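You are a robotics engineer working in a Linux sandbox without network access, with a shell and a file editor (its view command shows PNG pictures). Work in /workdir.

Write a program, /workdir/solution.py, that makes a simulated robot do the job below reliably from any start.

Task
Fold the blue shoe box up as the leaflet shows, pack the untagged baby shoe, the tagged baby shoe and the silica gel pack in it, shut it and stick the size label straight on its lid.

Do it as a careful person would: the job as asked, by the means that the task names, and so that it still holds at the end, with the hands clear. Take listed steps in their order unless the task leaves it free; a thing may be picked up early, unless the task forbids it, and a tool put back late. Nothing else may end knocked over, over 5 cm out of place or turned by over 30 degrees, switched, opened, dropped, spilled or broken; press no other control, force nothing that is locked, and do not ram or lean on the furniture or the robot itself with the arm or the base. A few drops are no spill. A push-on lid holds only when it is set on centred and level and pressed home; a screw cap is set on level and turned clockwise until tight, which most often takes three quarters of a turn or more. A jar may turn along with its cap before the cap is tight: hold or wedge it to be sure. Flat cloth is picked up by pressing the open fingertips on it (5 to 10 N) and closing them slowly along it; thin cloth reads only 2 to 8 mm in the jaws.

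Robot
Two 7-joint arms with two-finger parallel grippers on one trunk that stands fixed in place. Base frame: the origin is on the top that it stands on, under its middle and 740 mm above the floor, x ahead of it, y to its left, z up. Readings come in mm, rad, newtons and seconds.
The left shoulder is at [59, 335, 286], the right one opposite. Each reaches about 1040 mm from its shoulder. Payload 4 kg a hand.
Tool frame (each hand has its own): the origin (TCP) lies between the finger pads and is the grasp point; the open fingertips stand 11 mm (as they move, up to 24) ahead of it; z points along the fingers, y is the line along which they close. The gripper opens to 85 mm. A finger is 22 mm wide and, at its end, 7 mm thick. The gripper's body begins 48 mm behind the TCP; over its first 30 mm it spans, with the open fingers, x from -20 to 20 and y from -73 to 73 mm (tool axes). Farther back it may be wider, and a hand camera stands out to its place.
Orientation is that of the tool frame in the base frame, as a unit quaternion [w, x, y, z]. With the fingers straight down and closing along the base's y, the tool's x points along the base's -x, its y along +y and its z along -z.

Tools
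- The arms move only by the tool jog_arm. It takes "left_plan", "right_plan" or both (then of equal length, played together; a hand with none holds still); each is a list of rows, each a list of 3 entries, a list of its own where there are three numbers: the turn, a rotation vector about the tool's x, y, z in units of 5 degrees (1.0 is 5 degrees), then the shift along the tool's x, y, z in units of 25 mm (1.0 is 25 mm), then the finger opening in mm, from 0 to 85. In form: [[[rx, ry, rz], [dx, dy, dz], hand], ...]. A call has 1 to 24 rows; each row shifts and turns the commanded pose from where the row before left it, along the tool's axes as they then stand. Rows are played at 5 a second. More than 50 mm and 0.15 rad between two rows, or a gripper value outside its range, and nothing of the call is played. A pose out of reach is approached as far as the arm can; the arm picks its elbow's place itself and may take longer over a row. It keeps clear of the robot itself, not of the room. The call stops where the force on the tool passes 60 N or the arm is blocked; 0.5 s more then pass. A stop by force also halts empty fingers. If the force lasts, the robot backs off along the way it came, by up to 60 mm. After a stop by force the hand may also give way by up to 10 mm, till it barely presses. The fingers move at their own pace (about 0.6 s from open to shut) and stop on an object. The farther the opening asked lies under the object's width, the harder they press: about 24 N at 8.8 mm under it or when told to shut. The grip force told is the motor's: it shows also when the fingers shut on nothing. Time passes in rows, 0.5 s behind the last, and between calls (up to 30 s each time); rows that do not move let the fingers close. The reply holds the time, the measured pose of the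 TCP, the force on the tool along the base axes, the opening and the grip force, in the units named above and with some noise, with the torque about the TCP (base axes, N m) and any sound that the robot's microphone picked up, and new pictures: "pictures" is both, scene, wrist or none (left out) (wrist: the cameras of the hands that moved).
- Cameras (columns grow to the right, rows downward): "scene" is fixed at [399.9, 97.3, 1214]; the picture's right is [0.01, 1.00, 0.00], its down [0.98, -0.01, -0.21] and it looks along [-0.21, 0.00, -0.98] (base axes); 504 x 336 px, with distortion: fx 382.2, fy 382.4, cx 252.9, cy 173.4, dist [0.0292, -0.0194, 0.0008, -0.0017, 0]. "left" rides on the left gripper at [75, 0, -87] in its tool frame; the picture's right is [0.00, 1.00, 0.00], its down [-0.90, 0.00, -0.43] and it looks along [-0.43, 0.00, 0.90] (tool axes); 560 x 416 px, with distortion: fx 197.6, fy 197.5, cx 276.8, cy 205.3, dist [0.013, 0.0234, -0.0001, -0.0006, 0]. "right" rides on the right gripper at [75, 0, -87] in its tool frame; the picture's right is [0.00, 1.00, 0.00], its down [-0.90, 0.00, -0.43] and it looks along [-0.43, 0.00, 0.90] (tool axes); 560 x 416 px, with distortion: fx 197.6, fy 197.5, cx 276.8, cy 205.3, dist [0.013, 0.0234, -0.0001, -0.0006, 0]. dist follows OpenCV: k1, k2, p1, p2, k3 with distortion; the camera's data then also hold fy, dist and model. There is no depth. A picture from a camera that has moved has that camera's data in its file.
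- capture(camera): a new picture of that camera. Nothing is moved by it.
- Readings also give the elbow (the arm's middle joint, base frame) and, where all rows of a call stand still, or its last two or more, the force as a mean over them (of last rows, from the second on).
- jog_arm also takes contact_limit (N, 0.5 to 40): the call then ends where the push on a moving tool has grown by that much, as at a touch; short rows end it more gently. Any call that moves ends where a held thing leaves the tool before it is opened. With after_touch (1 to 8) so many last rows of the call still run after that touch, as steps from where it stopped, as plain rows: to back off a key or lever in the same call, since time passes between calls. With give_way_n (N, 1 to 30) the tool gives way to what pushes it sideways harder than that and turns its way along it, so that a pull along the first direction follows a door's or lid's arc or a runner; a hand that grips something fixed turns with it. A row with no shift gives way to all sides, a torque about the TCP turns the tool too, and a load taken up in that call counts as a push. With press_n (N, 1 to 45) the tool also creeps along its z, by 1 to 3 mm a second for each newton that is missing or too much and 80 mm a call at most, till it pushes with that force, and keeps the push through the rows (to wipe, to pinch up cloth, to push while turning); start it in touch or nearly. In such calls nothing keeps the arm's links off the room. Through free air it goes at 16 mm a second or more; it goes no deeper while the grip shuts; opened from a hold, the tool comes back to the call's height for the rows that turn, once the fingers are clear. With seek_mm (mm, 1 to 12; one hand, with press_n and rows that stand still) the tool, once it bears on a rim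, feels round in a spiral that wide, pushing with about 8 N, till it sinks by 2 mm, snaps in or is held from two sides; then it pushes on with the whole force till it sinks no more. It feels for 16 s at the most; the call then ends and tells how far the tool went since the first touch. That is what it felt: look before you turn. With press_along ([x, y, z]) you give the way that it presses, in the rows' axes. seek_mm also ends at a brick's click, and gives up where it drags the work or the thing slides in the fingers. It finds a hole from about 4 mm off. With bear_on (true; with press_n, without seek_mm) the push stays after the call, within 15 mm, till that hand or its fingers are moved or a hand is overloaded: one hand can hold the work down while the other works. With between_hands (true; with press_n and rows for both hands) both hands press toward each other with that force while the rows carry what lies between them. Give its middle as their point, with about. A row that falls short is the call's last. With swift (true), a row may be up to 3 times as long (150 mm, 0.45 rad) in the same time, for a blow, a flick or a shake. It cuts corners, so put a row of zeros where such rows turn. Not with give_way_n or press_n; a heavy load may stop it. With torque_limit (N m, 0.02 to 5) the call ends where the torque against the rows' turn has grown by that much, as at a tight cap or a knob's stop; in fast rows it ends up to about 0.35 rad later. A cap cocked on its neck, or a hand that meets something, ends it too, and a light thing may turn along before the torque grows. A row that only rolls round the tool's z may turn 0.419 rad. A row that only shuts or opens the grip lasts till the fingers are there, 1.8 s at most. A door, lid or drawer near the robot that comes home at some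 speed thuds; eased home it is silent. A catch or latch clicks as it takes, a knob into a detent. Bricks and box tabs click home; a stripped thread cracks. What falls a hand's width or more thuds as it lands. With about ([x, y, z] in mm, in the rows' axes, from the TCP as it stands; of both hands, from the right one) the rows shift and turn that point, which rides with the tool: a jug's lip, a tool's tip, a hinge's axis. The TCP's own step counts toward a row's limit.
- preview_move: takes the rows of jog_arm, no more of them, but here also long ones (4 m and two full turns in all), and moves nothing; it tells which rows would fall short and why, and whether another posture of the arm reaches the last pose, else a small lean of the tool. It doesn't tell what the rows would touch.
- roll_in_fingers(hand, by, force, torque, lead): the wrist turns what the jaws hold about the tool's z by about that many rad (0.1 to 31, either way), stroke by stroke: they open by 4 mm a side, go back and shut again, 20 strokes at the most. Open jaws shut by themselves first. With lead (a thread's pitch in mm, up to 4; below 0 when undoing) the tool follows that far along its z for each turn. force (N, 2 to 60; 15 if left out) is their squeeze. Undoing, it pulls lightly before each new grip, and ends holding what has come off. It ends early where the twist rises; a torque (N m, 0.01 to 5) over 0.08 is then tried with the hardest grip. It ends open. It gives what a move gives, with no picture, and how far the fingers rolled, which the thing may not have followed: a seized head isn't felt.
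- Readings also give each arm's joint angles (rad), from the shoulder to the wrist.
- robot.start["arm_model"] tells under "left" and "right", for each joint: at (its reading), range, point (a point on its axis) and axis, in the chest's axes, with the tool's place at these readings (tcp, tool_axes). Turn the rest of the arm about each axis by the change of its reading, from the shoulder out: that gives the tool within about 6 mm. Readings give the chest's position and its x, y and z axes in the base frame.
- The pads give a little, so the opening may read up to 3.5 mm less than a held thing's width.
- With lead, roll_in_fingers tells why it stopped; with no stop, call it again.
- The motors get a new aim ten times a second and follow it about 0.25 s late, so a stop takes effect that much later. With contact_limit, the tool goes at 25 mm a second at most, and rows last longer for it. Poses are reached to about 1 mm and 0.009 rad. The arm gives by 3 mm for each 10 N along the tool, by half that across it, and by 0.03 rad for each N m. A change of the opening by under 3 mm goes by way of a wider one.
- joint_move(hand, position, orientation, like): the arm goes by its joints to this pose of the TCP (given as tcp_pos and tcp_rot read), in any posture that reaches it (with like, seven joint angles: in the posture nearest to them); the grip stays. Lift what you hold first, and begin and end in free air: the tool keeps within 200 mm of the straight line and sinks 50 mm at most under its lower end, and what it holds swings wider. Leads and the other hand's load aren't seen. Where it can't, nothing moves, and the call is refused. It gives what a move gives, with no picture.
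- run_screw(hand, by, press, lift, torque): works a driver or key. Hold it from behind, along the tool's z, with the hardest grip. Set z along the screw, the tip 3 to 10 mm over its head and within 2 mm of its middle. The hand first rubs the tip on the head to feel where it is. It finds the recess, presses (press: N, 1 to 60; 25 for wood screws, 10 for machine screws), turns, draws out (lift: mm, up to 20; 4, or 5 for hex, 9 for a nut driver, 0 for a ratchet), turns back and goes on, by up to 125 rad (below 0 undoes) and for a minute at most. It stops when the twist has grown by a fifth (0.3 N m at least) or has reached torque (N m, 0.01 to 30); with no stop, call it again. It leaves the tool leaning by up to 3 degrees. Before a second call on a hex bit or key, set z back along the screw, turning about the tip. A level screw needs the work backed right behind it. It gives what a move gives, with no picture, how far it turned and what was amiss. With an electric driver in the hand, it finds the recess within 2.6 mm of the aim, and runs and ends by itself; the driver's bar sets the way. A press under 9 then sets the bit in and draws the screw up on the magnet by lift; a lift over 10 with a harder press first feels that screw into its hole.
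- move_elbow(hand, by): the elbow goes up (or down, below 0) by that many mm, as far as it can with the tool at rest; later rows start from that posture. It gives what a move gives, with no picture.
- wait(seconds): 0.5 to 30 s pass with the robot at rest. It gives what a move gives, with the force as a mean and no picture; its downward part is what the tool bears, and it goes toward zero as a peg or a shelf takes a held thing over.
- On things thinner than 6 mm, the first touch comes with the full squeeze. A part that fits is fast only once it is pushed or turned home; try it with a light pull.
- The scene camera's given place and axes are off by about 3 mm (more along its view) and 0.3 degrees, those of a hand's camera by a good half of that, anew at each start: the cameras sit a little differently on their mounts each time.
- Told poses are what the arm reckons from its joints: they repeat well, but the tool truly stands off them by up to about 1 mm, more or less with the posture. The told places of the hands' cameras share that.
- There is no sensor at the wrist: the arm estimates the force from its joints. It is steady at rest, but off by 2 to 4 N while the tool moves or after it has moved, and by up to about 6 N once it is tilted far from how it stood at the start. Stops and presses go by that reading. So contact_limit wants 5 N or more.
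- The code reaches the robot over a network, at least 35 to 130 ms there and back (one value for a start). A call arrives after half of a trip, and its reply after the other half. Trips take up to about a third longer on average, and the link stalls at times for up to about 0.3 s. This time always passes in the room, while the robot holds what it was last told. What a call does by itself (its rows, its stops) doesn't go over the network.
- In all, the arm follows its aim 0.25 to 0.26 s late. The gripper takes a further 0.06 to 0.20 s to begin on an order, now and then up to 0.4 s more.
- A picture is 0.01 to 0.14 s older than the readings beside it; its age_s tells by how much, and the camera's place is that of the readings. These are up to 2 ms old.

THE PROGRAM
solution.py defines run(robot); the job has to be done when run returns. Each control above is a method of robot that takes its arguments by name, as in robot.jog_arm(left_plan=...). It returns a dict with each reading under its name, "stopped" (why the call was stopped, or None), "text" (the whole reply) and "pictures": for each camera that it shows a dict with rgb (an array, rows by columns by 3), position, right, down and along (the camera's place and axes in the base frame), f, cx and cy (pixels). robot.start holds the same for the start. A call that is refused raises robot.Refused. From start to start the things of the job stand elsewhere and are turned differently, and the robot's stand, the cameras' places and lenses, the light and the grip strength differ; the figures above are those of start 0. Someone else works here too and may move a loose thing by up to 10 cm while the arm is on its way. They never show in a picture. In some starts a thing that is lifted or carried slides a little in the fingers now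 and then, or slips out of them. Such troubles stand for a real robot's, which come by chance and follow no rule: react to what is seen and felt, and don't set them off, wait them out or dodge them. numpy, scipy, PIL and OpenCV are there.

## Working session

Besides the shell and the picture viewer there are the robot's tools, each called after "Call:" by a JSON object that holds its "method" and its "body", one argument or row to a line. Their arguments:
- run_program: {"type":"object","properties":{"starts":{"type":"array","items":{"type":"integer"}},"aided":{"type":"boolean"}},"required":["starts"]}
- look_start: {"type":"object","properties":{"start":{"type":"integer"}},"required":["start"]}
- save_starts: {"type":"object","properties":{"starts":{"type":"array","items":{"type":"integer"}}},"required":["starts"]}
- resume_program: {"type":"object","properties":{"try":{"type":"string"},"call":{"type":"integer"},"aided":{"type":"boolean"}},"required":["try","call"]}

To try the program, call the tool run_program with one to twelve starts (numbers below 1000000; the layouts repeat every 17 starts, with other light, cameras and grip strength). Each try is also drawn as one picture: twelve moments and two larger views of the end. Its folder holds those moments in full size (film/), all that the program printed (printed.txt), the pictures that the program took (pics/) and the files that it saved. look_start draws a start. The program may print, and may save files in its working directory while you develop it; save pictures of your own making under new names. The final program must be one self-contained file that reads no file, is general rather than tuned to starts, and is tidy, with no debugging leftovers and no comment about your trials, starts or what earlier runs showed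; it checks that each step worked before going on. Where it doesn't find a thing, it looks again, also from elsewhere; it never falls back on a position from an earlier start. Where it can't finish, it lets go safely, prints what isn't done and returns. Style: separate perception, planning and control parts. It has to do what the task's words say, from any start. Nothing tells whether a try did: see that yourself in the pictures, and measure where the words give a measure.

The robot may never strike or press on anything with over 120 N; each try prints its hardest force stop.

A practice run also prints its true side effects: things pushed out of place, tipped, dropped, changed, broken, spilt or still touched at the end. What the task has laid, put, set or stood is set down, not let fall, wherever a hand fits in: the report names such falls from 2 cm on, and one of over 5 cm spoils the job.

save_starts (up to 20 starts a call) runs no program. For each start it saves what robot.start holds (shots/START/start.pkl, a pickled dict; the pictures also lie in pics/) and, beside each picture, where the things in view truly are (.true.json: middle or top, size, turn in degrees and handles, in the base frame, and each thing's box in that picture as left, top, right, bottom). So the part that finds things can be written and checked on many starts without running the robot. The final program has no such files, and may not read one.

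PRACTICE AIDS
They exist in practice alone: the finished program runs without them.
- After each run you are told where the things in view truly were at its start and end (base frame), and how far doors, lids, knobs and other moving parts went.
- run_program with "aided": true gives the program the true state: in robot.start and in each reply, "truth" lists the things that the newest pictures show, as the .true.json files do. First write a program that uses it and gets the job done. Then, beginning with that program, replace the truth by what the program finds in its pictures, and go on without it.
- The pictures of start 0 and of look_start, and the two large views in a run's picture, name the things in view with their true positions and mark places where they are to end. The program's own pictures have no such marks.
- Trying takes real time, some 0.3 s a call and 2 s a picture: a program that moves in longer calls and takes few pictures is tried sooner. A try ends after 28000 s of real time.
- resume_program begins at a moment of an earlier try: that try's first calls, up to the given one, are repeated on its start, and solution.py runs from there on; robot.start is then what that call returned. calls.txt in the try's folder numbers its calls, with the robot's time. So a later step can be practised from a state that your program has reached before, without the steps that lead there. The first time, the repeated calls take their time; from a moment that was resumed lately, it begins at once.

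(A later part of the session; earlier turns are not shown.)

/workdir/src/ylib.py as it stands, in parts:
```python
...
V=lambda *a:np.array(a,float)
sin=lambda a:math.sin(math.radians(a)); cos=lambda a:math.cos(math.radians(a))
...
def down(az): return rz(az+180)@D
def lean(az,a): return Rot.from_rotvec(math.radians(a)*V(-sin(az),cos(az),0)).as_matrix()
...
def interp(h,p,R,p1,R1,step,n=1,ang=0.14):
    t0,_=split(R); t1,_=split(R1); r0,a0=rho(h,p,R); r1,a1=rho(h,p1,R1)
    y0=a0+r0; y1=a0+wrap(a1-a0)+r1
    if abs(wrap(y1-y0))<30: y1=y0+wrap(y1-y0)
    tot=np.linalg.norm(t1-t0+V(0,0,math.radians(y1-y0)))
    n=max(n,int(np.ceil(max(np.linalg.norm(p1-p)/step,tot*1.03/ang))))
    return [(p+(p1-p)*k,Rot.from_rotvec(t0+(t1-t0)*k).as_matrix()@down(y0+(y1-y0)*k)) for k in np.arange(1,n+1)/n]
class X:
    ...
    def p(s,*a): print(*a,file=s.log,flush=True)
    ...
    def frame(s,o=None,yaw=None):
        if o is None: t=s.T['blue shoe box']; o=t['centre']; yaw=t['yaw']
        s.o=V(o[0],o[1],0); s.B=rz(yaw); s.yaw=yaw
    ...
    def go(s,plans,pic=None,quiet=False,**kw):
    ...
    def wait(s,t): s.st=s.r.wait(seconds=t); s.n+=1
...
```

```bash
cd /workdir; cat > src/y4.py <<'E'
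class Edge:
    "a flat panel: hinge point H, outward azimuth az, length L"
    def __init__(s,x,H,az,L,cam):
        s.x=x; s.H=V(*H,0); s.az=az; s.d=V(cos(az),sin(az),0); s.L=L; s.R0=down(cam); s.side=1 if s.R0[:,1]@s.d>0 else -1
    def P(s,d,z,l,w=55,**kw): return s.x.wp(s.H+s.d*d+V(0,0,z),lean(s.az,l)@s.R0,w,s.side,**kw)
    def C(s,d,z,w,l=0,**kw): return s.x.wp(s.H+s.d*d+V(0,0,z),lean(s.az,l)@s.R0,w,0,tip=False,**kw)
    def above(s): return [s.P(s.L+9,120,6),s.P(s.L+9,15,6)]
    def stage1(s,h,top=50,pre=(7.5,9.5)):
        x=s.x; L=s.L
        x.go({h:[s.P(L+9,0.3,6,step=6),s.P(L-pre[0],0.3,6,step=5)]})
        ts=[t for t in (1.5,3.5,6,10,15,21,28,35,42,50,58,66,74) if t<=top]
        arc=[s.P((L-np.interp(t,[0,12,40,70],[pre[0],pre[1],pre[1],5]))*cos(t),(L-np.interp(t,[0,12,40,70],[pre[0],pre[1],pre[1],5]))*sin(t),6) for t in ts]
        x.go({h:arc[:6]})
        x.go({h:arc[6:]+[s.P((L+16)*cos(top-5),(L+16)*sin(top-5),10),s.P(L+9,45,20)]},pic='scene')
    def ramp(s):
        f=s.L/74.5
        return [s.P(s.L+1,6,20,step=20),s.P(s.L-11,7,20),s.P(43.5*f,25*f,20,step=12),s.P(23.5*f,38*f,15,step=15),s.P(9.5,42*f,5)]
def front(x,A,Bh,s):
    wp=x.wp; RA=lean(90+90*s,15)@down(180); e=Edge(x,(50*s,-66.5),-90,74.5,90-90*s)
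    x.go({A:[wp((-15*s,15,150),RA,0),wp((-15*s,15,15),RA)],Bh:e.above()})
    x.go({A:[wp((-15*s,15,-7),RA,step=6)]})
    e.stage1(Bh)
    x.go({A:[wp((-15*s,15,12),RA),wp((-60*s,35,12),RA),wp((-60*s,35,-3),RA,step=8)]})
    over=lambda t,**k:e.P(60*cos(t)+1.5*sin(t),1.5+60*sin(t)-1.5*cos(t),0,**k)
    x.go({Bh:e.ramp()+[e.P(-10,58,0)]+[over(t) for t in (110,120,130,136)]},pic='scene')
    for t in (142,148,154): x.go({Bh:[over(t,n=2)]},pic='scene')
    x.wait(12)
    x.go({Bh:[over(t) for t in (140,125,110)]+[e.P(12,58,0,n=2)]},pic='scene')
    x.go({Bh:[e.C(0,60,40,n=2),e.C(0,60,0,n=4)],A:[wp((-60*s,35,40),RA),wp((-150*s,105,120),RA)]},pic='scene')
def drag(x,Bh,s,o,yaw):
    x.frame(o,yaw); x.go({Bh:[x.wp((50*s,-66.5,60),down(90-90*s),tip=False,step=25)]},pic='scene')
def back(x,A,Bh,s):
    wp=x.wp; k=-s; RB=down(90-90*s); e=Edge(x,(105*k,107),90-90*k,63,-90); RP=lean(-90,15)@RB
    x.go({Bh:[wp((50*s,-66.5,60),RB,25,tip=False,n=2),wp((50*s,-66.5,90),RB,25),wp((50*s,30,90),RP,0),wp((50*s,30,12),RP),wp((50*s,30,-7),RP,step=6)],A:e.above()},pic='scene')
    e.stage1(A)
    x.go({A:e.ramp()+[e.C(0,49,30,n=2),e.C(0,49,0,n=3)]},pic='scene')
    def at(t,dz=0,**kw):
        R=lean(-90,t*0.22)@e.R0; c=V(105*k,66.5+40.5*cos(t)-42*sin(t),1.5+40.5*sin(t)+42*cos(t)+dz)-5.5*R[:,2]
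        return wp(c,R,tip=False,**kw)
    x.go({A:[at(t) for t in (3,7,12,18,25,33,42)]},pic='scene')
    x.go({A:[at(t) for t in (52,62,72,80,87,92)]},pic='scene')
    x.go({A:[at(92,-12,step=4)]},pic='scene')
    x.go({A:[at(92,-28,step=4)]},pic='both')
    x.go({Bh:[wp((60*s,10,100),RP),wp((150*s,-95,130),down(-90))]},pic='scene')
def ears(x,A,k):
    wp=x.wp; R0=down(-90); out=90-90*k
    R=lean(out,12)@R0
    c=lambda f,r=42,o=15:(k*(105+r*cos(f)+o*sin(f)),-67.5+r*sin(f)-o*cos(f))
    Rf=lambda f:lean(90,8*min(1,max(0,(f-60)/90)))@lean(out,25)@R0
    x.go({A:[wp((*c(0,42,28),120),Rf(0),0),wp((*c(0,42,28),14),Rf(0))]+[wp((*c(f),14),Rf(f)) for f in range(0,166,15)]+[wp((*c(170),14),Rf(170),n=5)]},pic='scene')
    x.go({A:[wp((*c(135),50),Rf(170)),wp((*c(120),95),Rf(170)),wp((k*200,0,110),R)]},pic='scene')
    c=lambda f,r=42,o=15:(k*(105+r*cos(f)+o*sin(f)),66.5-r*sin(f)+o*cos(f))
    Rf=lambda f:lean(-90,15*min(1,max(0,(f-30)/90)))@lean(out,35-15*min(1,max(0,(f-90)/60)))@R0
    x.go({A:[wp((k*200,40,60),Rf(0)),wp((k*200,92,30),Rf(0)),wp((k*150,90,25),Rf(0))]+[wp((*c(f),25),Rf(f)) for f in range(0,91,15)]},pic='scene')
    x.go({A:[wp((*c(f),25),Rf(f)) for f in range(105,166,15)]+[wp((*c(170),25),Rf(170),n=5)]},pic='both')
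    x.go({A:[wp((*c(135),50),Rf(170)),wp((*c(120),95),Rf(170)),wp((k*220,0,130),R0)]},pic='both')
def raise_side(x,A,k):
    e=Edge(x,(186.5*k,20),90-90*k,79,-90); P=e.P
    x.go({A:e.above()})
    e.stage1(A,top=66,pre=(7.5,8))
    e=Edge(x,(186.5*k,0),90-90*k,79,-90); P=e.P
    x.go({A:[P(80,6,20,step=20),P(67,7,20),P(45,30,20,step=12),P(22,52,15,step=15),P(3,62,5)]},pic='scene')
    Q=lambda t,**kw:e.C(-78.5+75*cos(t)+7*cos(45+t/2),75*sin(t)+62,10,**kw)
    x.go({A:[Q(20,n=3)]+[Q(t) for t in range(30,91,10)]},pic='scene')
    x.wait(3)
    x.go({A:[e.C(-66,140,50,n=2),e.C(-46,190,50),e.C(74,170,50,25)]},pic='scene')
def roll(x,A,k):
    e=Edge(x,(0,0),90-90*k,0,-90); P=lambda a,z,l,w=50,**kw:e.P(a,z,l,w,**kw)
    x.go({A:[P(250,85,30),P(160,85,30,step=20)]},pic='scene')
    x.go({A:[P(130,75,30,step=10),P(112,58,28,step=10)]},pic='scene')
    x.go({A:[P(110,45,12,step=10),P(110,38,0,step=10)]},pic='scene')
    x.go({A:[P(110,38,0,w) for w in (43,36,29,22,15)]},pic='scene')
    x.go({A:[e.C(104.5,62,0,n=4)]},pic='both')
    x.go({A:[e.C(104.5,62,30,n=2),e.C(104.5,130,30)]},pic='both')
E
cat > src/m.py <<'E'
def run(robot):
    x=X(robot); x.frame()
    front(x,'right','left',1)
    drag(x,'left',1,(425,60),90)
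    back(x,'right','left',1)
    x.frame()
    ears(x,'left',1)
    raise_side(x,'left',1)
    roll(x,'left',1)
E
cat src/ylib.py src/y4.py src/m.py > solution.py
```

```text
(no output)
```

Call:
{"method": "run_program", "body": {
  "starts": [16],
  "aided": true
}}

```text
start 16: the program ran to its end; ended at 109 s after 44 calls; force stops 0; side effects: shoebox left back ear is still touched; shoebox right inner is still touched; picture: runs/019_start16/film.png
truly, at the start (base frame, mm): blue shoe box middle [276.0, 90.0, 2.0], turned 88.0 degrees; untagged baby shoe middle [356.0, -306.0, 31.0], turned -113.0 degrees; blue shoe box inside top [272.0, 90.0, 3.0], turned 88.0 degrees; tagged baby shoe middle [11.0, -168.0, 31.0], turned 103.0 degrees; silica gel pack middle [157.0, -242.0, 13.0], turned 171.0 degrees; size label middle [327.0, 458.0, 75.0], turned 124.0 degrees; shoe strap middle [363.0, -309.0, 46.0], turned to -0.0 degrees (shut 0.0, open 110.0); blue shoe box front wall middle [380.0, 87.0, 2.0], turned to 0.0 degrees (shut 90.0, open 0.0); blue shoe box right front ear middle [382.0, 222.0, 2.0], turned to -0.0 degrees (shut 90.0, open 0.0); blue shoe box left front ear middle [375.0, -48.0, 2.0], turned to -0.0 degrees (shut 90.0, open 0.0); blue shoe box right outer wall middle [280.0, 236.0, 2.0], turned to -0.0 degrees (shut 90.0, open 0.0); blue shoe box left inner wall middle [270.0, -137.0, 2.0], turned to 0.0 degrees (shut 90.0, open 0.0); blue shoe box right wall top middle [281.0, 277.0, 2.0], turned to 0.0 degrees (shut 90.0, open 0.0); blue shoe box left wall top middle [271.0, -97.0, 2.0], turned to 0.0 degrees (shut 90.0, open 0.0); blue shoe box right inner wall middle [282.0, 317.0, 2.0], turned to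 0.0 degrees (shut 90.0, open 0.0); blue shoe box left outer wall middle [272.0, -56.0, 2.0], turned to -0.0 degrees (shut 90.0, open 0.0)
truly, at the end (base frame, mm): blue shoe box middle [502.0, 66.0, 0.0], turned 92.0 degrees; untagged baby shoe middle [356.0, -306.0, 31.0], turned -113.0 degrees; blue shoe box inside top [498.0, 66.0, 2.0], turned 92.0 degrees; tagged baby shoe middle [11.0, -168.0, 31.0], turned 103.0 degrees; silica gel pack middle [157.0, -242.0, 13.0], turned 171.0 degrees; size label middle [327.0, 458.0, 75.0], turned 124.0 degrees; blue shoe box left back ear middle [402.0, -42.0, 32.0], turned to 89.7 degrees (shut 90.0, open 0.0); blue shoe box right inner wall middle [501.0, 168.0, 95.0], turned to 71.3 degrees (shut 90.0, open 0.0); blue shoe box right wall top middle [500.0, 200.0, 75.0], turned to 11.0 degrees (shut 90.0, open 0.0); blue shoe box right outer wall middle [499.0, 187.0, 36.0], turned to 70.2 degrees (shut 90.0, open 0.0); blue shoe box right front ear middle [552.0, 177.0, 44.0], turned to 81.2 degrees (shut 90.0, open 0.0); blue shoe box left outer wall middle [506.0, -80.0, 0.0], turned to 0.4 degrees (shut 90.0, open 0.0); blue shoe box back wall middle [398.0, 63.0, 2.0], turned to -1.6 degrees (shut 90.0, open 0.0); blue shoe box left lid wing middle [299.0, -65.0, 3.0], turned to 1.4 degrees (shut 90.0, open 0.0); blue shoe box left wall top middle [507.0, -121.0, 1.0], turned to 0.0 degrees (shut 90.0, open 0.0); blue shoe box lid middle [296.0, 60.0, 3.0], turned to 1.4 degrees (shut 90.0, open 0.0)
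truly, parts that move: shoe strap turns from 0 (shut) to 110 (open) degrees: -0 at the start, -0 to -0 on the way, -0 at the end; blue shoe box front wall turns from 90 (shut) to 0 (open) degrees: 0 at the start, 0 to 146.5 on the way, 67.9 at the end; blue shoe box right front ear turns from 90 (shut) to 0 (open) degrees: -0 at the start, -27.4 to 105.1 on the way, 81.2 at the end; blue shoe box left front ear turns from 90 (shut) to 0 (open) degrees: -0 at the start, -27.4 to -0 on the way, -12.5 at the end; blue shoe box right outer wall turns from 90 (shut) to 0 (open) degrees: -0 at the start, -22.5 to 95.8 on the way, 70.2 at the end; blue shoe box left inner wall turns from 90 (shut) to 0 (open) degrees: 0 at the start, 0 to 0 on the way, 0 at the end; blue shoe box right wall top turns from 90 (shut) to 0 (open) degrees: 0 at the start, -0.6 to 22.7 on the way, 11 at the end; blue shoe box left wall top turns from 90 (shut) to 0 (open) degrees: 0 at the start, 0 to 0 on the way, 0 at the end
```

```bash
cd /workdir; for d in $(ls -d runs/* | tail -1); do echo $d; sed -E 's/ [a-z]+=-?0\b//g' $d/log.txt; done
```

```text
runs/019_start16
2 t9 r err [ 0.1 -0.   0.1] F [1.3 0.7 1.1] w 0.0 l err [ 0.9  0.7 -0.5] F [-0.6  0.8  0.3] w 55.2
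3 t10 r err [ 0.6  0.2 12.2] F [-5.9  4.  29.8] w 0.0
4 t12 l err [ 0.9 -6.2  1. ] F [ 1.3 -9.2  1.1] w 56.4
5 t14 l err [ 1.9 -7.   1.1] F [  1.6 -11.1  -2.4] w 56.8
6 t16 l err [ 0.9  0.4 -0.3] F [-0.2  1.8  0.1] w 55.2
   ANG 6 fw=16 box [275.0, 91.0, 2.0] 89.0 0
7 t17 r err [ 0.9 -0.3  8.5] F [-2.3  2.4 23.1] w 0.0
8 t21 l err [-0.7 -0.4  1.1] F [-2.8 -2.3  1.4] w 55.6
   ANG 8 fw=131 box [273.0, 92.0, 2.0] 90.0 0
9 t22 l err [-0.7 -1.   2.1] F [-1.1 -3.   5.9] w 56.0
   ANG 9 fw=136 lfe=-2 rfe=-2 box [273.0, 92.0, 2.0] 90.0 0
10 t23 l err [-0.5 -1.6  3.5] F [-1.9 -3.4  9. ] w 56.0
   ANG 10 fw=140 rfe=-9 lfe=-9 box [273.0, 92.0, 2.0] 90.0 0
11 t24 l err [-0.7 -2.7  5.3] F [-1.7 -4.  13.2] w 56.4
   ANG 11 fw=144 rfe=-19 lfe=-19 box [273.0, 92.0, 2.0] 90.0 0
13 t38 l err [0.8 0.2 0.1] F [-0.9  0.7  0. ] w 55.2
   ANG 13 fw=87 rfe=-13 lfe=-13 box [273.0, 92.0, 2.0] 90.0 0
14 t40 l err [ 0.   0.3 -0.2] F [-3.   1.4 -0.7] w 3.2 r err [-0.  -0.2 -0.4] F [ 1.3 -0.2 -0.6] w 0.0
   ANG 14 fw=90 rfe=-13 lfe=-13 box [275.0, 92.0, 2.0] 89.0 0
15 t41 l err [ 1.5  0.3 -0.4] F [-0.   1.3  0.6] w 2.8
   ANG 15 fw=90 rfe=-13 lfe=-13 box [423.0, 64.0, 2.0] 90.0 0
16 t45 l err [ 0.7  0.6 10.1] F [ 1.7  5.5 23.8] w 0.0 r err [ 0.5 -0.8 -0.1] F [2.2 1.7 1.5] w 54.8
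   ANG 16 fw=87 rfe=-13 box [423.0, 63.0, 2.0] 90.0 0
17 t47 r err [-1.7 -0.3  0.3] F [-3.2 -0.1  2. ] w 55.2
18 t49 r err [-3.6 -0.1 -0.4] F [-6.5 -1.   0.2] w 55.6
19 t51 r err [ 0.5 -0.2 -0.4] F [0.5 0.2 0.9] w 54.8
   ANG 19 lbe=16 fw=87 rfe=-13 box [423.0, 63.0, 2.0] 90.0 0
20 t55 r err [ 2.7 -1.6  0. ] F [ 3.9 -0.1  0.8] w 2.8
   ANG 20 lbe=89 fw=87 rfe=-13 box [424.0, 63.0, 2.0] 90.0 0
21 t57 r err [-2.9  7.3 -4.3] F [-2.7 10.1 -6.2] w 4.0
   ANG 21 lbe=88 bw=11 fw=87 row=2 rbe=1 rfe=-13 box [435.0, 64.0, 4.0] 95.0 1
22 t58 r err [-3.3 11.9 14.2] F [-9.1 21.6 31.8] w 6.8
   ANG 22 lbe=86 bw=22 fw=86 rbe=1 rfe=-13 box [449.0, 75.0, 2.0] 103.0 0
23 t60 r err [-3.8 16.2 20.7] F [-6.3 19.2 41.6] w 6.8
   ANG 23 lbe=87 bw=15 fw=86 rbe=1 rfe=-13 box [449.0, 75.0, 2.0] 103.0 0
24 t61 r err [-4.8 22.9 24.2] F [-2.9 20.4 43.1] w 7.2
   ANG 24 lbe=87 fw=86 rbe=1 rfe=-13 box [449.0, 75.0, 2.0] 103.0 0
25 t65 l err [ 1.5  0.7 -0. ] F [-0.6  1.4 -0.3] w 0.0
   ANG 25 lbe=89 low=1 bw=3 llw=1 rfe=-12 box [501.0, 66.0, 5.0] 90.0 3
26 t70 l err [ 23.4 -15.3   6.6] F [ 28.6 -13.4   8.6] w 0.0
   ANG 26 lbe=98 rfe=63 row=-22 rwt=-1 bw=2 low=5 llw=3 fw=102 box [503.0, 33.0, 10.0] 84.0 4
27 t72 l err [1.2 0.4 0.1] F [-0.7  0.7 -0.7] w 0.0
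   ANG 27 lbe=91 low=3 bw=6 llw=2 riw=1 rwt=1 rfe=55 row=-3 box [502.0, 58.0, 10.0] 89.0 6
28 t75 l err [ 0.3  0.7 -0.5] F [0.4 0.  1.6] w 0.0
   ANG 28 lbe=91 row=-3 rwt=1 rfe=55 rbe=1 riw=1 low=3 bw=6 llw=2 box [502.0, 59.0, 10.0] 89.0 6
29 t78 l err [ 1.1  0.2 -0.2] F [-0.9  1.1  0.4] w 0.0
   ANG 29 lbe=91 row=-3 rbe=1 rfe=55 low=3 bw=6 rwt=1 llw=2 fw=78 riw=1 box [502.0, 59.0, 10.0] 90.0 6
30 t80 l err [0.5 0.5 0.2] F [-1.9 -0.1 -0.4] w 0.0
   ANG 30 lbe=91 low=3 bw=6 llw=2 riw=1 rwt=1 rfe=55 box [502.0, 59.0, 9.0] 90.0 6
31 t81 l err [ 1.4  0.8 -0.4] F [-0.6  1.3 -0.1] w 55.2
32 t83 l err [1.3 0.9 0. ] F [1.5 0.4 0.4] w 55.2
33 t85 l err [3.1 0.6 0.1] F [ 3.1  0.5 -1. ] w 55.6
34 t87 l err [1.1 0.2 0.4] F [-1.2  1.3  1. ] w 55.2
   ANG 34 lbe=91 riw=12 rwt=4 low=1 bw=2 llw=2 row=-1 box [502.0, 59.0, 5.0] 89.0 2
35 t90 l err [1.2 0.3 0.4] F [1.7 0.5 1.2] w 55.2
   ANG 35 lbe=90 riw=52 rwt=22 row=8 rfe=55 low=1 bw=2 llw=2 rbe=1 box [502.0, 59.0, 3.0] 89.0 2
36 t93 l err [ 2.  -1.9  3.9] F [4.  0.6 4.2] w 14.0
   ANG 36 lbe=90 riw=42 rwt=15 row=62 rfe=77 low=1 llw=2 box [503.0, 59.0, 2.0] 89.0 1
38 t99 l err [1.5 0.  0.5] F [-1.  -0.5  0.6] w 49.6
   ANG 38 lbe=90 low=1 bw=3 riw=29 llw=2 rwt=8 lfe=-12 box [502.0, 59.0, 5.0] 89.0 3
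39 t101 l err [0.4 0.4 0.7] F [ 1.1 -0.5  2.7] w 50.0
   ANG 39 lbe=90 riw=64 rwt=20 row=50 rfe=69 low=1 bw=2 llw=2 rbe=1 box [502.0, 59.0, 3.0] 89.0 2
40 t103 l err [ 0.6 -1.1  2.6] F [ 1.2 -2.4  6.5] w 53.6
   ANG 40 lbe=90 rwt=23 riw=74 row=87 rfe=88 low=1 llw=2 rbe=1 box [502.0, 60.0, 2.0] 89.0 0
41 t104 l err [ -1.9 -17.9  22.5] F [  1.3 -16.1  32. ] w 54.4
   ANG 41 lbe=90 rwt=12 riw=86 row=96 rfe=105 bw=-19 low=1 llw=1 fw=69 box [501.0, 60.0, -13.0] 90.0 16
42 t106 l err [ -8.6 -17.6  21.9] F [-11.6 -16.7  28.7] w 28.4
   ANG 42 lbe=90 rwt=1 riw=105 row=90 rfe=90 bw=-21 low=1 llw=1 fw=68 box [500.0, 64.0, -15.0] 91.0 18
43 t107 l err [ -9.  -17.8  22.1] F [-11.  -17.4  30.2] w 26.0
   ANG 43 lbe=90 rwt=4 riw=103 row=90 rfe=90 bw=-22 low=1 llw=1 rbe=1 fw=68 box [499.0, 64.0, -15.0] 91.0 18
44 t109 l err [ 0.9  0.  -0.8] F [-0.   1.1 -0.6] w 30.0
   ANG 44 lbe=90 riw=71 rwt=11 row=70 rfe=81 bw=-2 llw=1 l=1 box [502.0, 66.0, 0.0] 92.0 1
```

```bash
cd /workdir; python - <<'E'
s=open('src/y4.py').read()
a=s.index('def front('); b=s.index('def ears(')
s=s[:a]+'''def need(x,name,lo,hi=999):
    if name in x.seen and not lo<=x.T[name]['now']<=hi: raise RuntimeError(name)
SIDE={1:'right',-1:'left'}
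def front(x,A,Bh,s):
    wp=x.wp; RA=lean(90+90*s,15)@down(180); e=Edge(x,(50*s,-66.5),-90,74.5,90-90*s)
    x.go({A:[wp((-15*s,15,150),RA,0),wp((-15*s,15,15),RA)],Bh:e.above()},quiet=1)
    x.go({A:[wp((-15*s,15,-7),RA,step=6)]},quiet=1)
    e.stage1(Bh)
    x.go({Bh:e.ramp()+[e.C(0,60,30,n=2),e.C(0,60,0,n=3)]},quiet=1)
    x.go({A:[wp((-15*s,15,40),RA),wp((-150*s,105,120),RA)]},quiet=1)
def drag(x,Bh,s,o,yaw):
    x.frame(o,yaw); x.go({Bh:[x.wp((50*s,-66.5,60),down(90-90*s),tip=False,step=25)]},pic='scene')
def back(x,A,Bh,s):
    wp=x.wp; k=-s; RB=down(90-90*s); e=Edge(x,(105*k,107),90-90*k,63,90); RP=lean(-90,15)@RB
    x.go({Bh:[wp((50*s,-66.5,60),RB,25,tip=False,n=2),wp((50*s,-66.5,90),RB,25),wp((50*s,30,90),RP,0),wp((50*s,30,12),RP),wp((50*s,30,-7),RP,step=6)],A:e.above()},quiet=1)
    e.stage1(A)
    def at(t,l=None,dz=0,**kw):
        R=lean(-90,t-42 if l is None else l)@e.R0; c=V(105*k,66.5+45*cos(t)-42*sin(t),1.5+45*sin(t)+42*cos(t)+dz)-5.5*R[:,2]
        return wp(c,R,tip=False,**kw)
    x.go({A:e.ramp()+[e.C(0,49,20,n=2),at(0),at(0,w=0,n=3)]},pic='scene')
    x.go({A:[at(t) for t in (3,7,12,18,25,33,41,48)]},pic='scene'); need(x,'back wall',35)
    x.go({A:[at(t) for t in (56,64,72,80,87,92)]},pic='scene'); need(x,'back wall',80)
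    x.go({A:[at(92,50,-8,step=4)]},pic='scene')
    x.go({A:[at(92,38,-17,n=4)]},pic='scene')
    x.go({A:[at(92,25,-28,n=4)]},pic='both'); need(x,'back wall',80)
    x.go({Bh:[wp((60*s,10,100),RP),wp((50*s,-100,100),RB)]},pic='scene')
def overfold(x,Bh,s):
    e=Edge(x,(50*s,-66.5),-90,74.5,90-90*s)
    over=lambda t,**k:e.P(60*cos(t)+1.5*sin(t),1.5+60*sin(t)-1.5*cos(t),0,**k)
    x.go({Bh:[e.P(70,90,10),e.P(70,40,10),e.P(25,40,10,step=15),e.P(-10,58,0,step=15)]+[over(t) for t in (110,120,130,136,142,148,154)]},pic='scene')
    x.wait(12)
    x.go({Bh:[over(t) for t in (140,125,110)]+[e.P(15,58,0,n=2),e.P(15,100,0)]},pic='scene')
'''+s[b:]
s=s.replace("x.go({h:[s.P(L+9,0.3,6,step=6),s.P(L-pre[0],0.3,6,step=5)]})","x.go({h:[s.P(L+9,0.3,6,step=6),s.P(L-pre[0],0.3,6,step=5)]},quiet=1)")
s=s.replace("x.go({A:[wp((*c(135),50),Rf(170)),wp((*c(120),95),Rf(170)),wp((k*200,0,110),R)]},pic='scene')","x.go({A:[wp((*c(135),50),Rf(170)),wp((*c(120),95),Rf(170)),wp((k*200,0,110),R)]},pic='scene'); need(x,SIDE[k]+' front ear',65)")
s=s.replace("wp((k*220,0,130),R0)]},pic='both')","wp((k*220,0,130),R0)]},pic='both'); need(x,SIDE[k]+' back ear',65)")
open('src/y4.py','w').write(s)
E
cat > src/m.py <<'E'
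def run(robot):
    x=X(robot); x.frame()
    try:
        front(x,'right','left',1)
        drag(x,'left',1,(425,60),90)
        x.frame()
        back(x,'right','left',1)
        x.frame()
        overfold(x,'left',1)
        ears(x,'left',1)
        raise_side(x,'left',1)
        roll(x,'left',1)
    except RuntimeError as e: x.p('ABORT',e)
E
cat > show.sh <<'E'
for d in $(ls -d runs/* | tail -${1:-1}); do echo $d; sed -E 's/ [a-z]+=-?[01]\b//g; s/ +/ /g; s/\.0\b//g' $d/log.txt; done; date
E
cat src/ylib.py src/y4.py src/m.py > solution.py
```

```text
(no output)
```

Call:
{"method": "run_program", "body": {
  "starts": [16],
  "aided": true
}}

```text
start 16: the program ran to its end; ended at 49 s after 17 calls; force stops 0; side effects: shoebox is still touched; shoebox left back ear is still touched; shoebox left side is still touched; picture: runs/020_start16/film.png
truly, at the start (base frame, mm): blue shoe box middle [276.0, 90.0, 2.0], turned 88.0 degrees; untagged baby shoe middle [356.0, -306.0, 31.0], turned -113.0 degrees; blue shoe box inside top [272.0, 90.0, 3.0], turned 88.0 degrees; tagged baby shoe middle [11.0, -168.0, 31.0], turned 103.0 degrees; silica gel pack middle [157.0, -242.0, 13.0], turned 171.0 degrees; size label middle [327.0, 458.0, 75.0], turned 124.0 degrees; shoe strap middle [363.0, -309.0, 46.0], turned to -0.0 degrees (shut 0.0, open 110.0); blue shoe box front wall middle [380.0, 87.0, 2.0], turned to 0.0 degrees (shut 90.0, open 0.0); blue shoe box right front ear middle [382.0, 222.0, 2.0], turned to -0.0 degrees (shut 90.0, open 0.0); blue shoe box left front ear middle [375.0, -48.0, 2.0], turned to -0.0 degrees (shut 90.0, open 0.0); blue shoe box right outer wall middle [280.0, 236.0, 2.0], turned to -0.0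 degrees (shut 90.0, open 0.0); blue shoe box left inner wall middle [270.0, -137.0, 2.0], turned to 0.0 degrees (shut 90.0, open 0.0); blue shoe box right wall top middle [281.0, 277.0, 2.0], turned to 0.0 degrees (shut 90.0, open 0.0); blue shoe box left wall top middle [271.0, -97.0, 2.0], turned to 0.0 degrees (shut 90.0, open 0.0); blue shoe box right inner wall middle [282.0, 317.0, 2.0], turned to 0.0 degrees (shut 90.0, open 0.0); blue shoe box left outer wall middle [272.0, -56.0, 2.0], turned to -0.0 degrees (shut 90.0, open 0.0)
truly, at the end (base frame, mm): blue shoe box middle [408.0, 62.0, 12.0], turned 97.0 degrees; untagged baby shoe middle [356.0, -306.0, 31.0], turned -113.0 degrees; blue shoe box inside top [404.0, 62.0, 14.0], turned 97.0 degrees; tagged baby shoe middle [11.0, -168.0, 31.0], turned 103.0 degrees; silica gel pack middle [157.0, -242.0, 13.0], turned 171.0 degrees; size label middle [327.0, 458.0, 75.0], turned 124.0 degrees; blue shoe box left back ear middle [384.0, -49.0, 61.0], turned to 84.7 degrees (shut 90.0, open 0.0); blue shoe box left outer wall middle [426.0, -83.0, 12.0], turned to -1.9 degrees (shut 90.0, open 0.0); blue shoe box left wall top middle [431.0, -123.0, 12.0], turned to -0.0 degrees (shut 90.0, open 0.0); blue shoe box back wall middle [341.0, 54.0, 60.0], turned to 78.8 degrees (shut 90.0, open 0.0); blue shoe box right outer wall middle [390.0, 207.0, 11.0], turned to 1.9 degrees (shut 90.0, open 0.0); blue shoe box front wall middle [505.0, 74.0, 20.0], turned to 39.7 degrees (shut 90.0, open 0.0); blue shoe box right back ear middle [324.0, 188.0, 56.0], turned to -1.4 degrees (shut 90.0, open 0.0); blue shoe box left front ear middle [521.0, -60.0, 22.0], turned to 0.0 degrees (shut 90.0, open 0.0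); blue shoe box right front ear middle [487.0, 208.0, 19.0], turned to 1.2 degrees (shut 90.0, open 0.0); blue shoe box left inner wall middle [436.0, -163.0, 11.0], turned to 0.0 degrees (shut 90.0, open 0.0)
truly, parts that move: shoe strap turns from 0 (shut) to 110 (open) degrees: -0 at the start, -0 to -0 on the way, -0 at the end; blue shoe box front wall turns from 90 (shut) to 0 (open) degrees: 0 at the start, 0 to 89.4 on the way, 39.7 at the end; blue shoe box right front ear turns from 90 (shut) to 0 (open) degrees: -0 at the start, -0 to 1.2 on the way, 1.2 at the end; blue shoe box left front ear turns from 90 (shut) to 0 (open) degrees: -0 at the start, -0 to -0 on the way, 0 at the end; blue shoe box right outer wall turns from 90 (shut) to 0 (open) degrees: -0 at the start, -0 to 2.6 on the way, 1.9 at the end; blue shoe box left inner wall turns from 90 (shut) to 0 (open) degrees: 0 at the start, 0 to 0 on the way, 0 at the end; blue shoe box right wall top turns from 90 (shut) to 0 (open) degrees: 0 at the start, 0 to 0 on the way, 0 at the end; blue shoe box left wall top turns from 90 (shut) to 0 (open) degrees: 0 at the start, 0 to 0 on the way, -0 at the end
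```

```bash
cd /workdir; sh show.sh
```

```text
runs/020_start16
5 t14 l err [ 1.4 -6.9 1. ] F [ 2.1 -11.4 -2.3] w 56.8
6 t16 l err [ 0.5 1. -0.5] F [-0.3 1.3 0.4] w 55.2
 ANG 6 fw=16 box [275, 91, 2] 89 0
9 t24 l err [ 1.5 -0.1 0.8] F [-1.4 2.3 4.3] w 2.8
 ANG 9 fw=89 box [423, 63, 2] 90 0
13 t36 r err [-6.7 1.7 -1.9] F [-10.6 3.1 1.7] w 56.4
14 t38 r err [ 1. -0.3 -0.1] F [0.3 0. 0.9] w 54.8
 ANG 14 lbe=17 fw=49 box [391, 66, 2] 91 0
15 t44 r err [ 1.1 0.2 -0.3] F [1.5 2.2 0.5] w 3.2
 ANG 15 lbe=90 fw=49 box [391, 65, 2] 91 0
16 t47 r err [-3.3 1.1 -5.4] F [ -3.4 4.4 -11.4] w 3.2
 ANG 16 lbe=87 fw=41 row=3 bw=44 box [396, 62, 10] 93 4
17 t49 r err [-6.2 2.8 -4.8] F [-13.1 9.5 -10.6] w 3.2
 ANG 17 lbe=85 low=-2 bw=79 row=2 fw=40 box [408, 62, 12] 97 9
ABORT back wall
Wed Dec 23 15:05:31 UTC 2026
```

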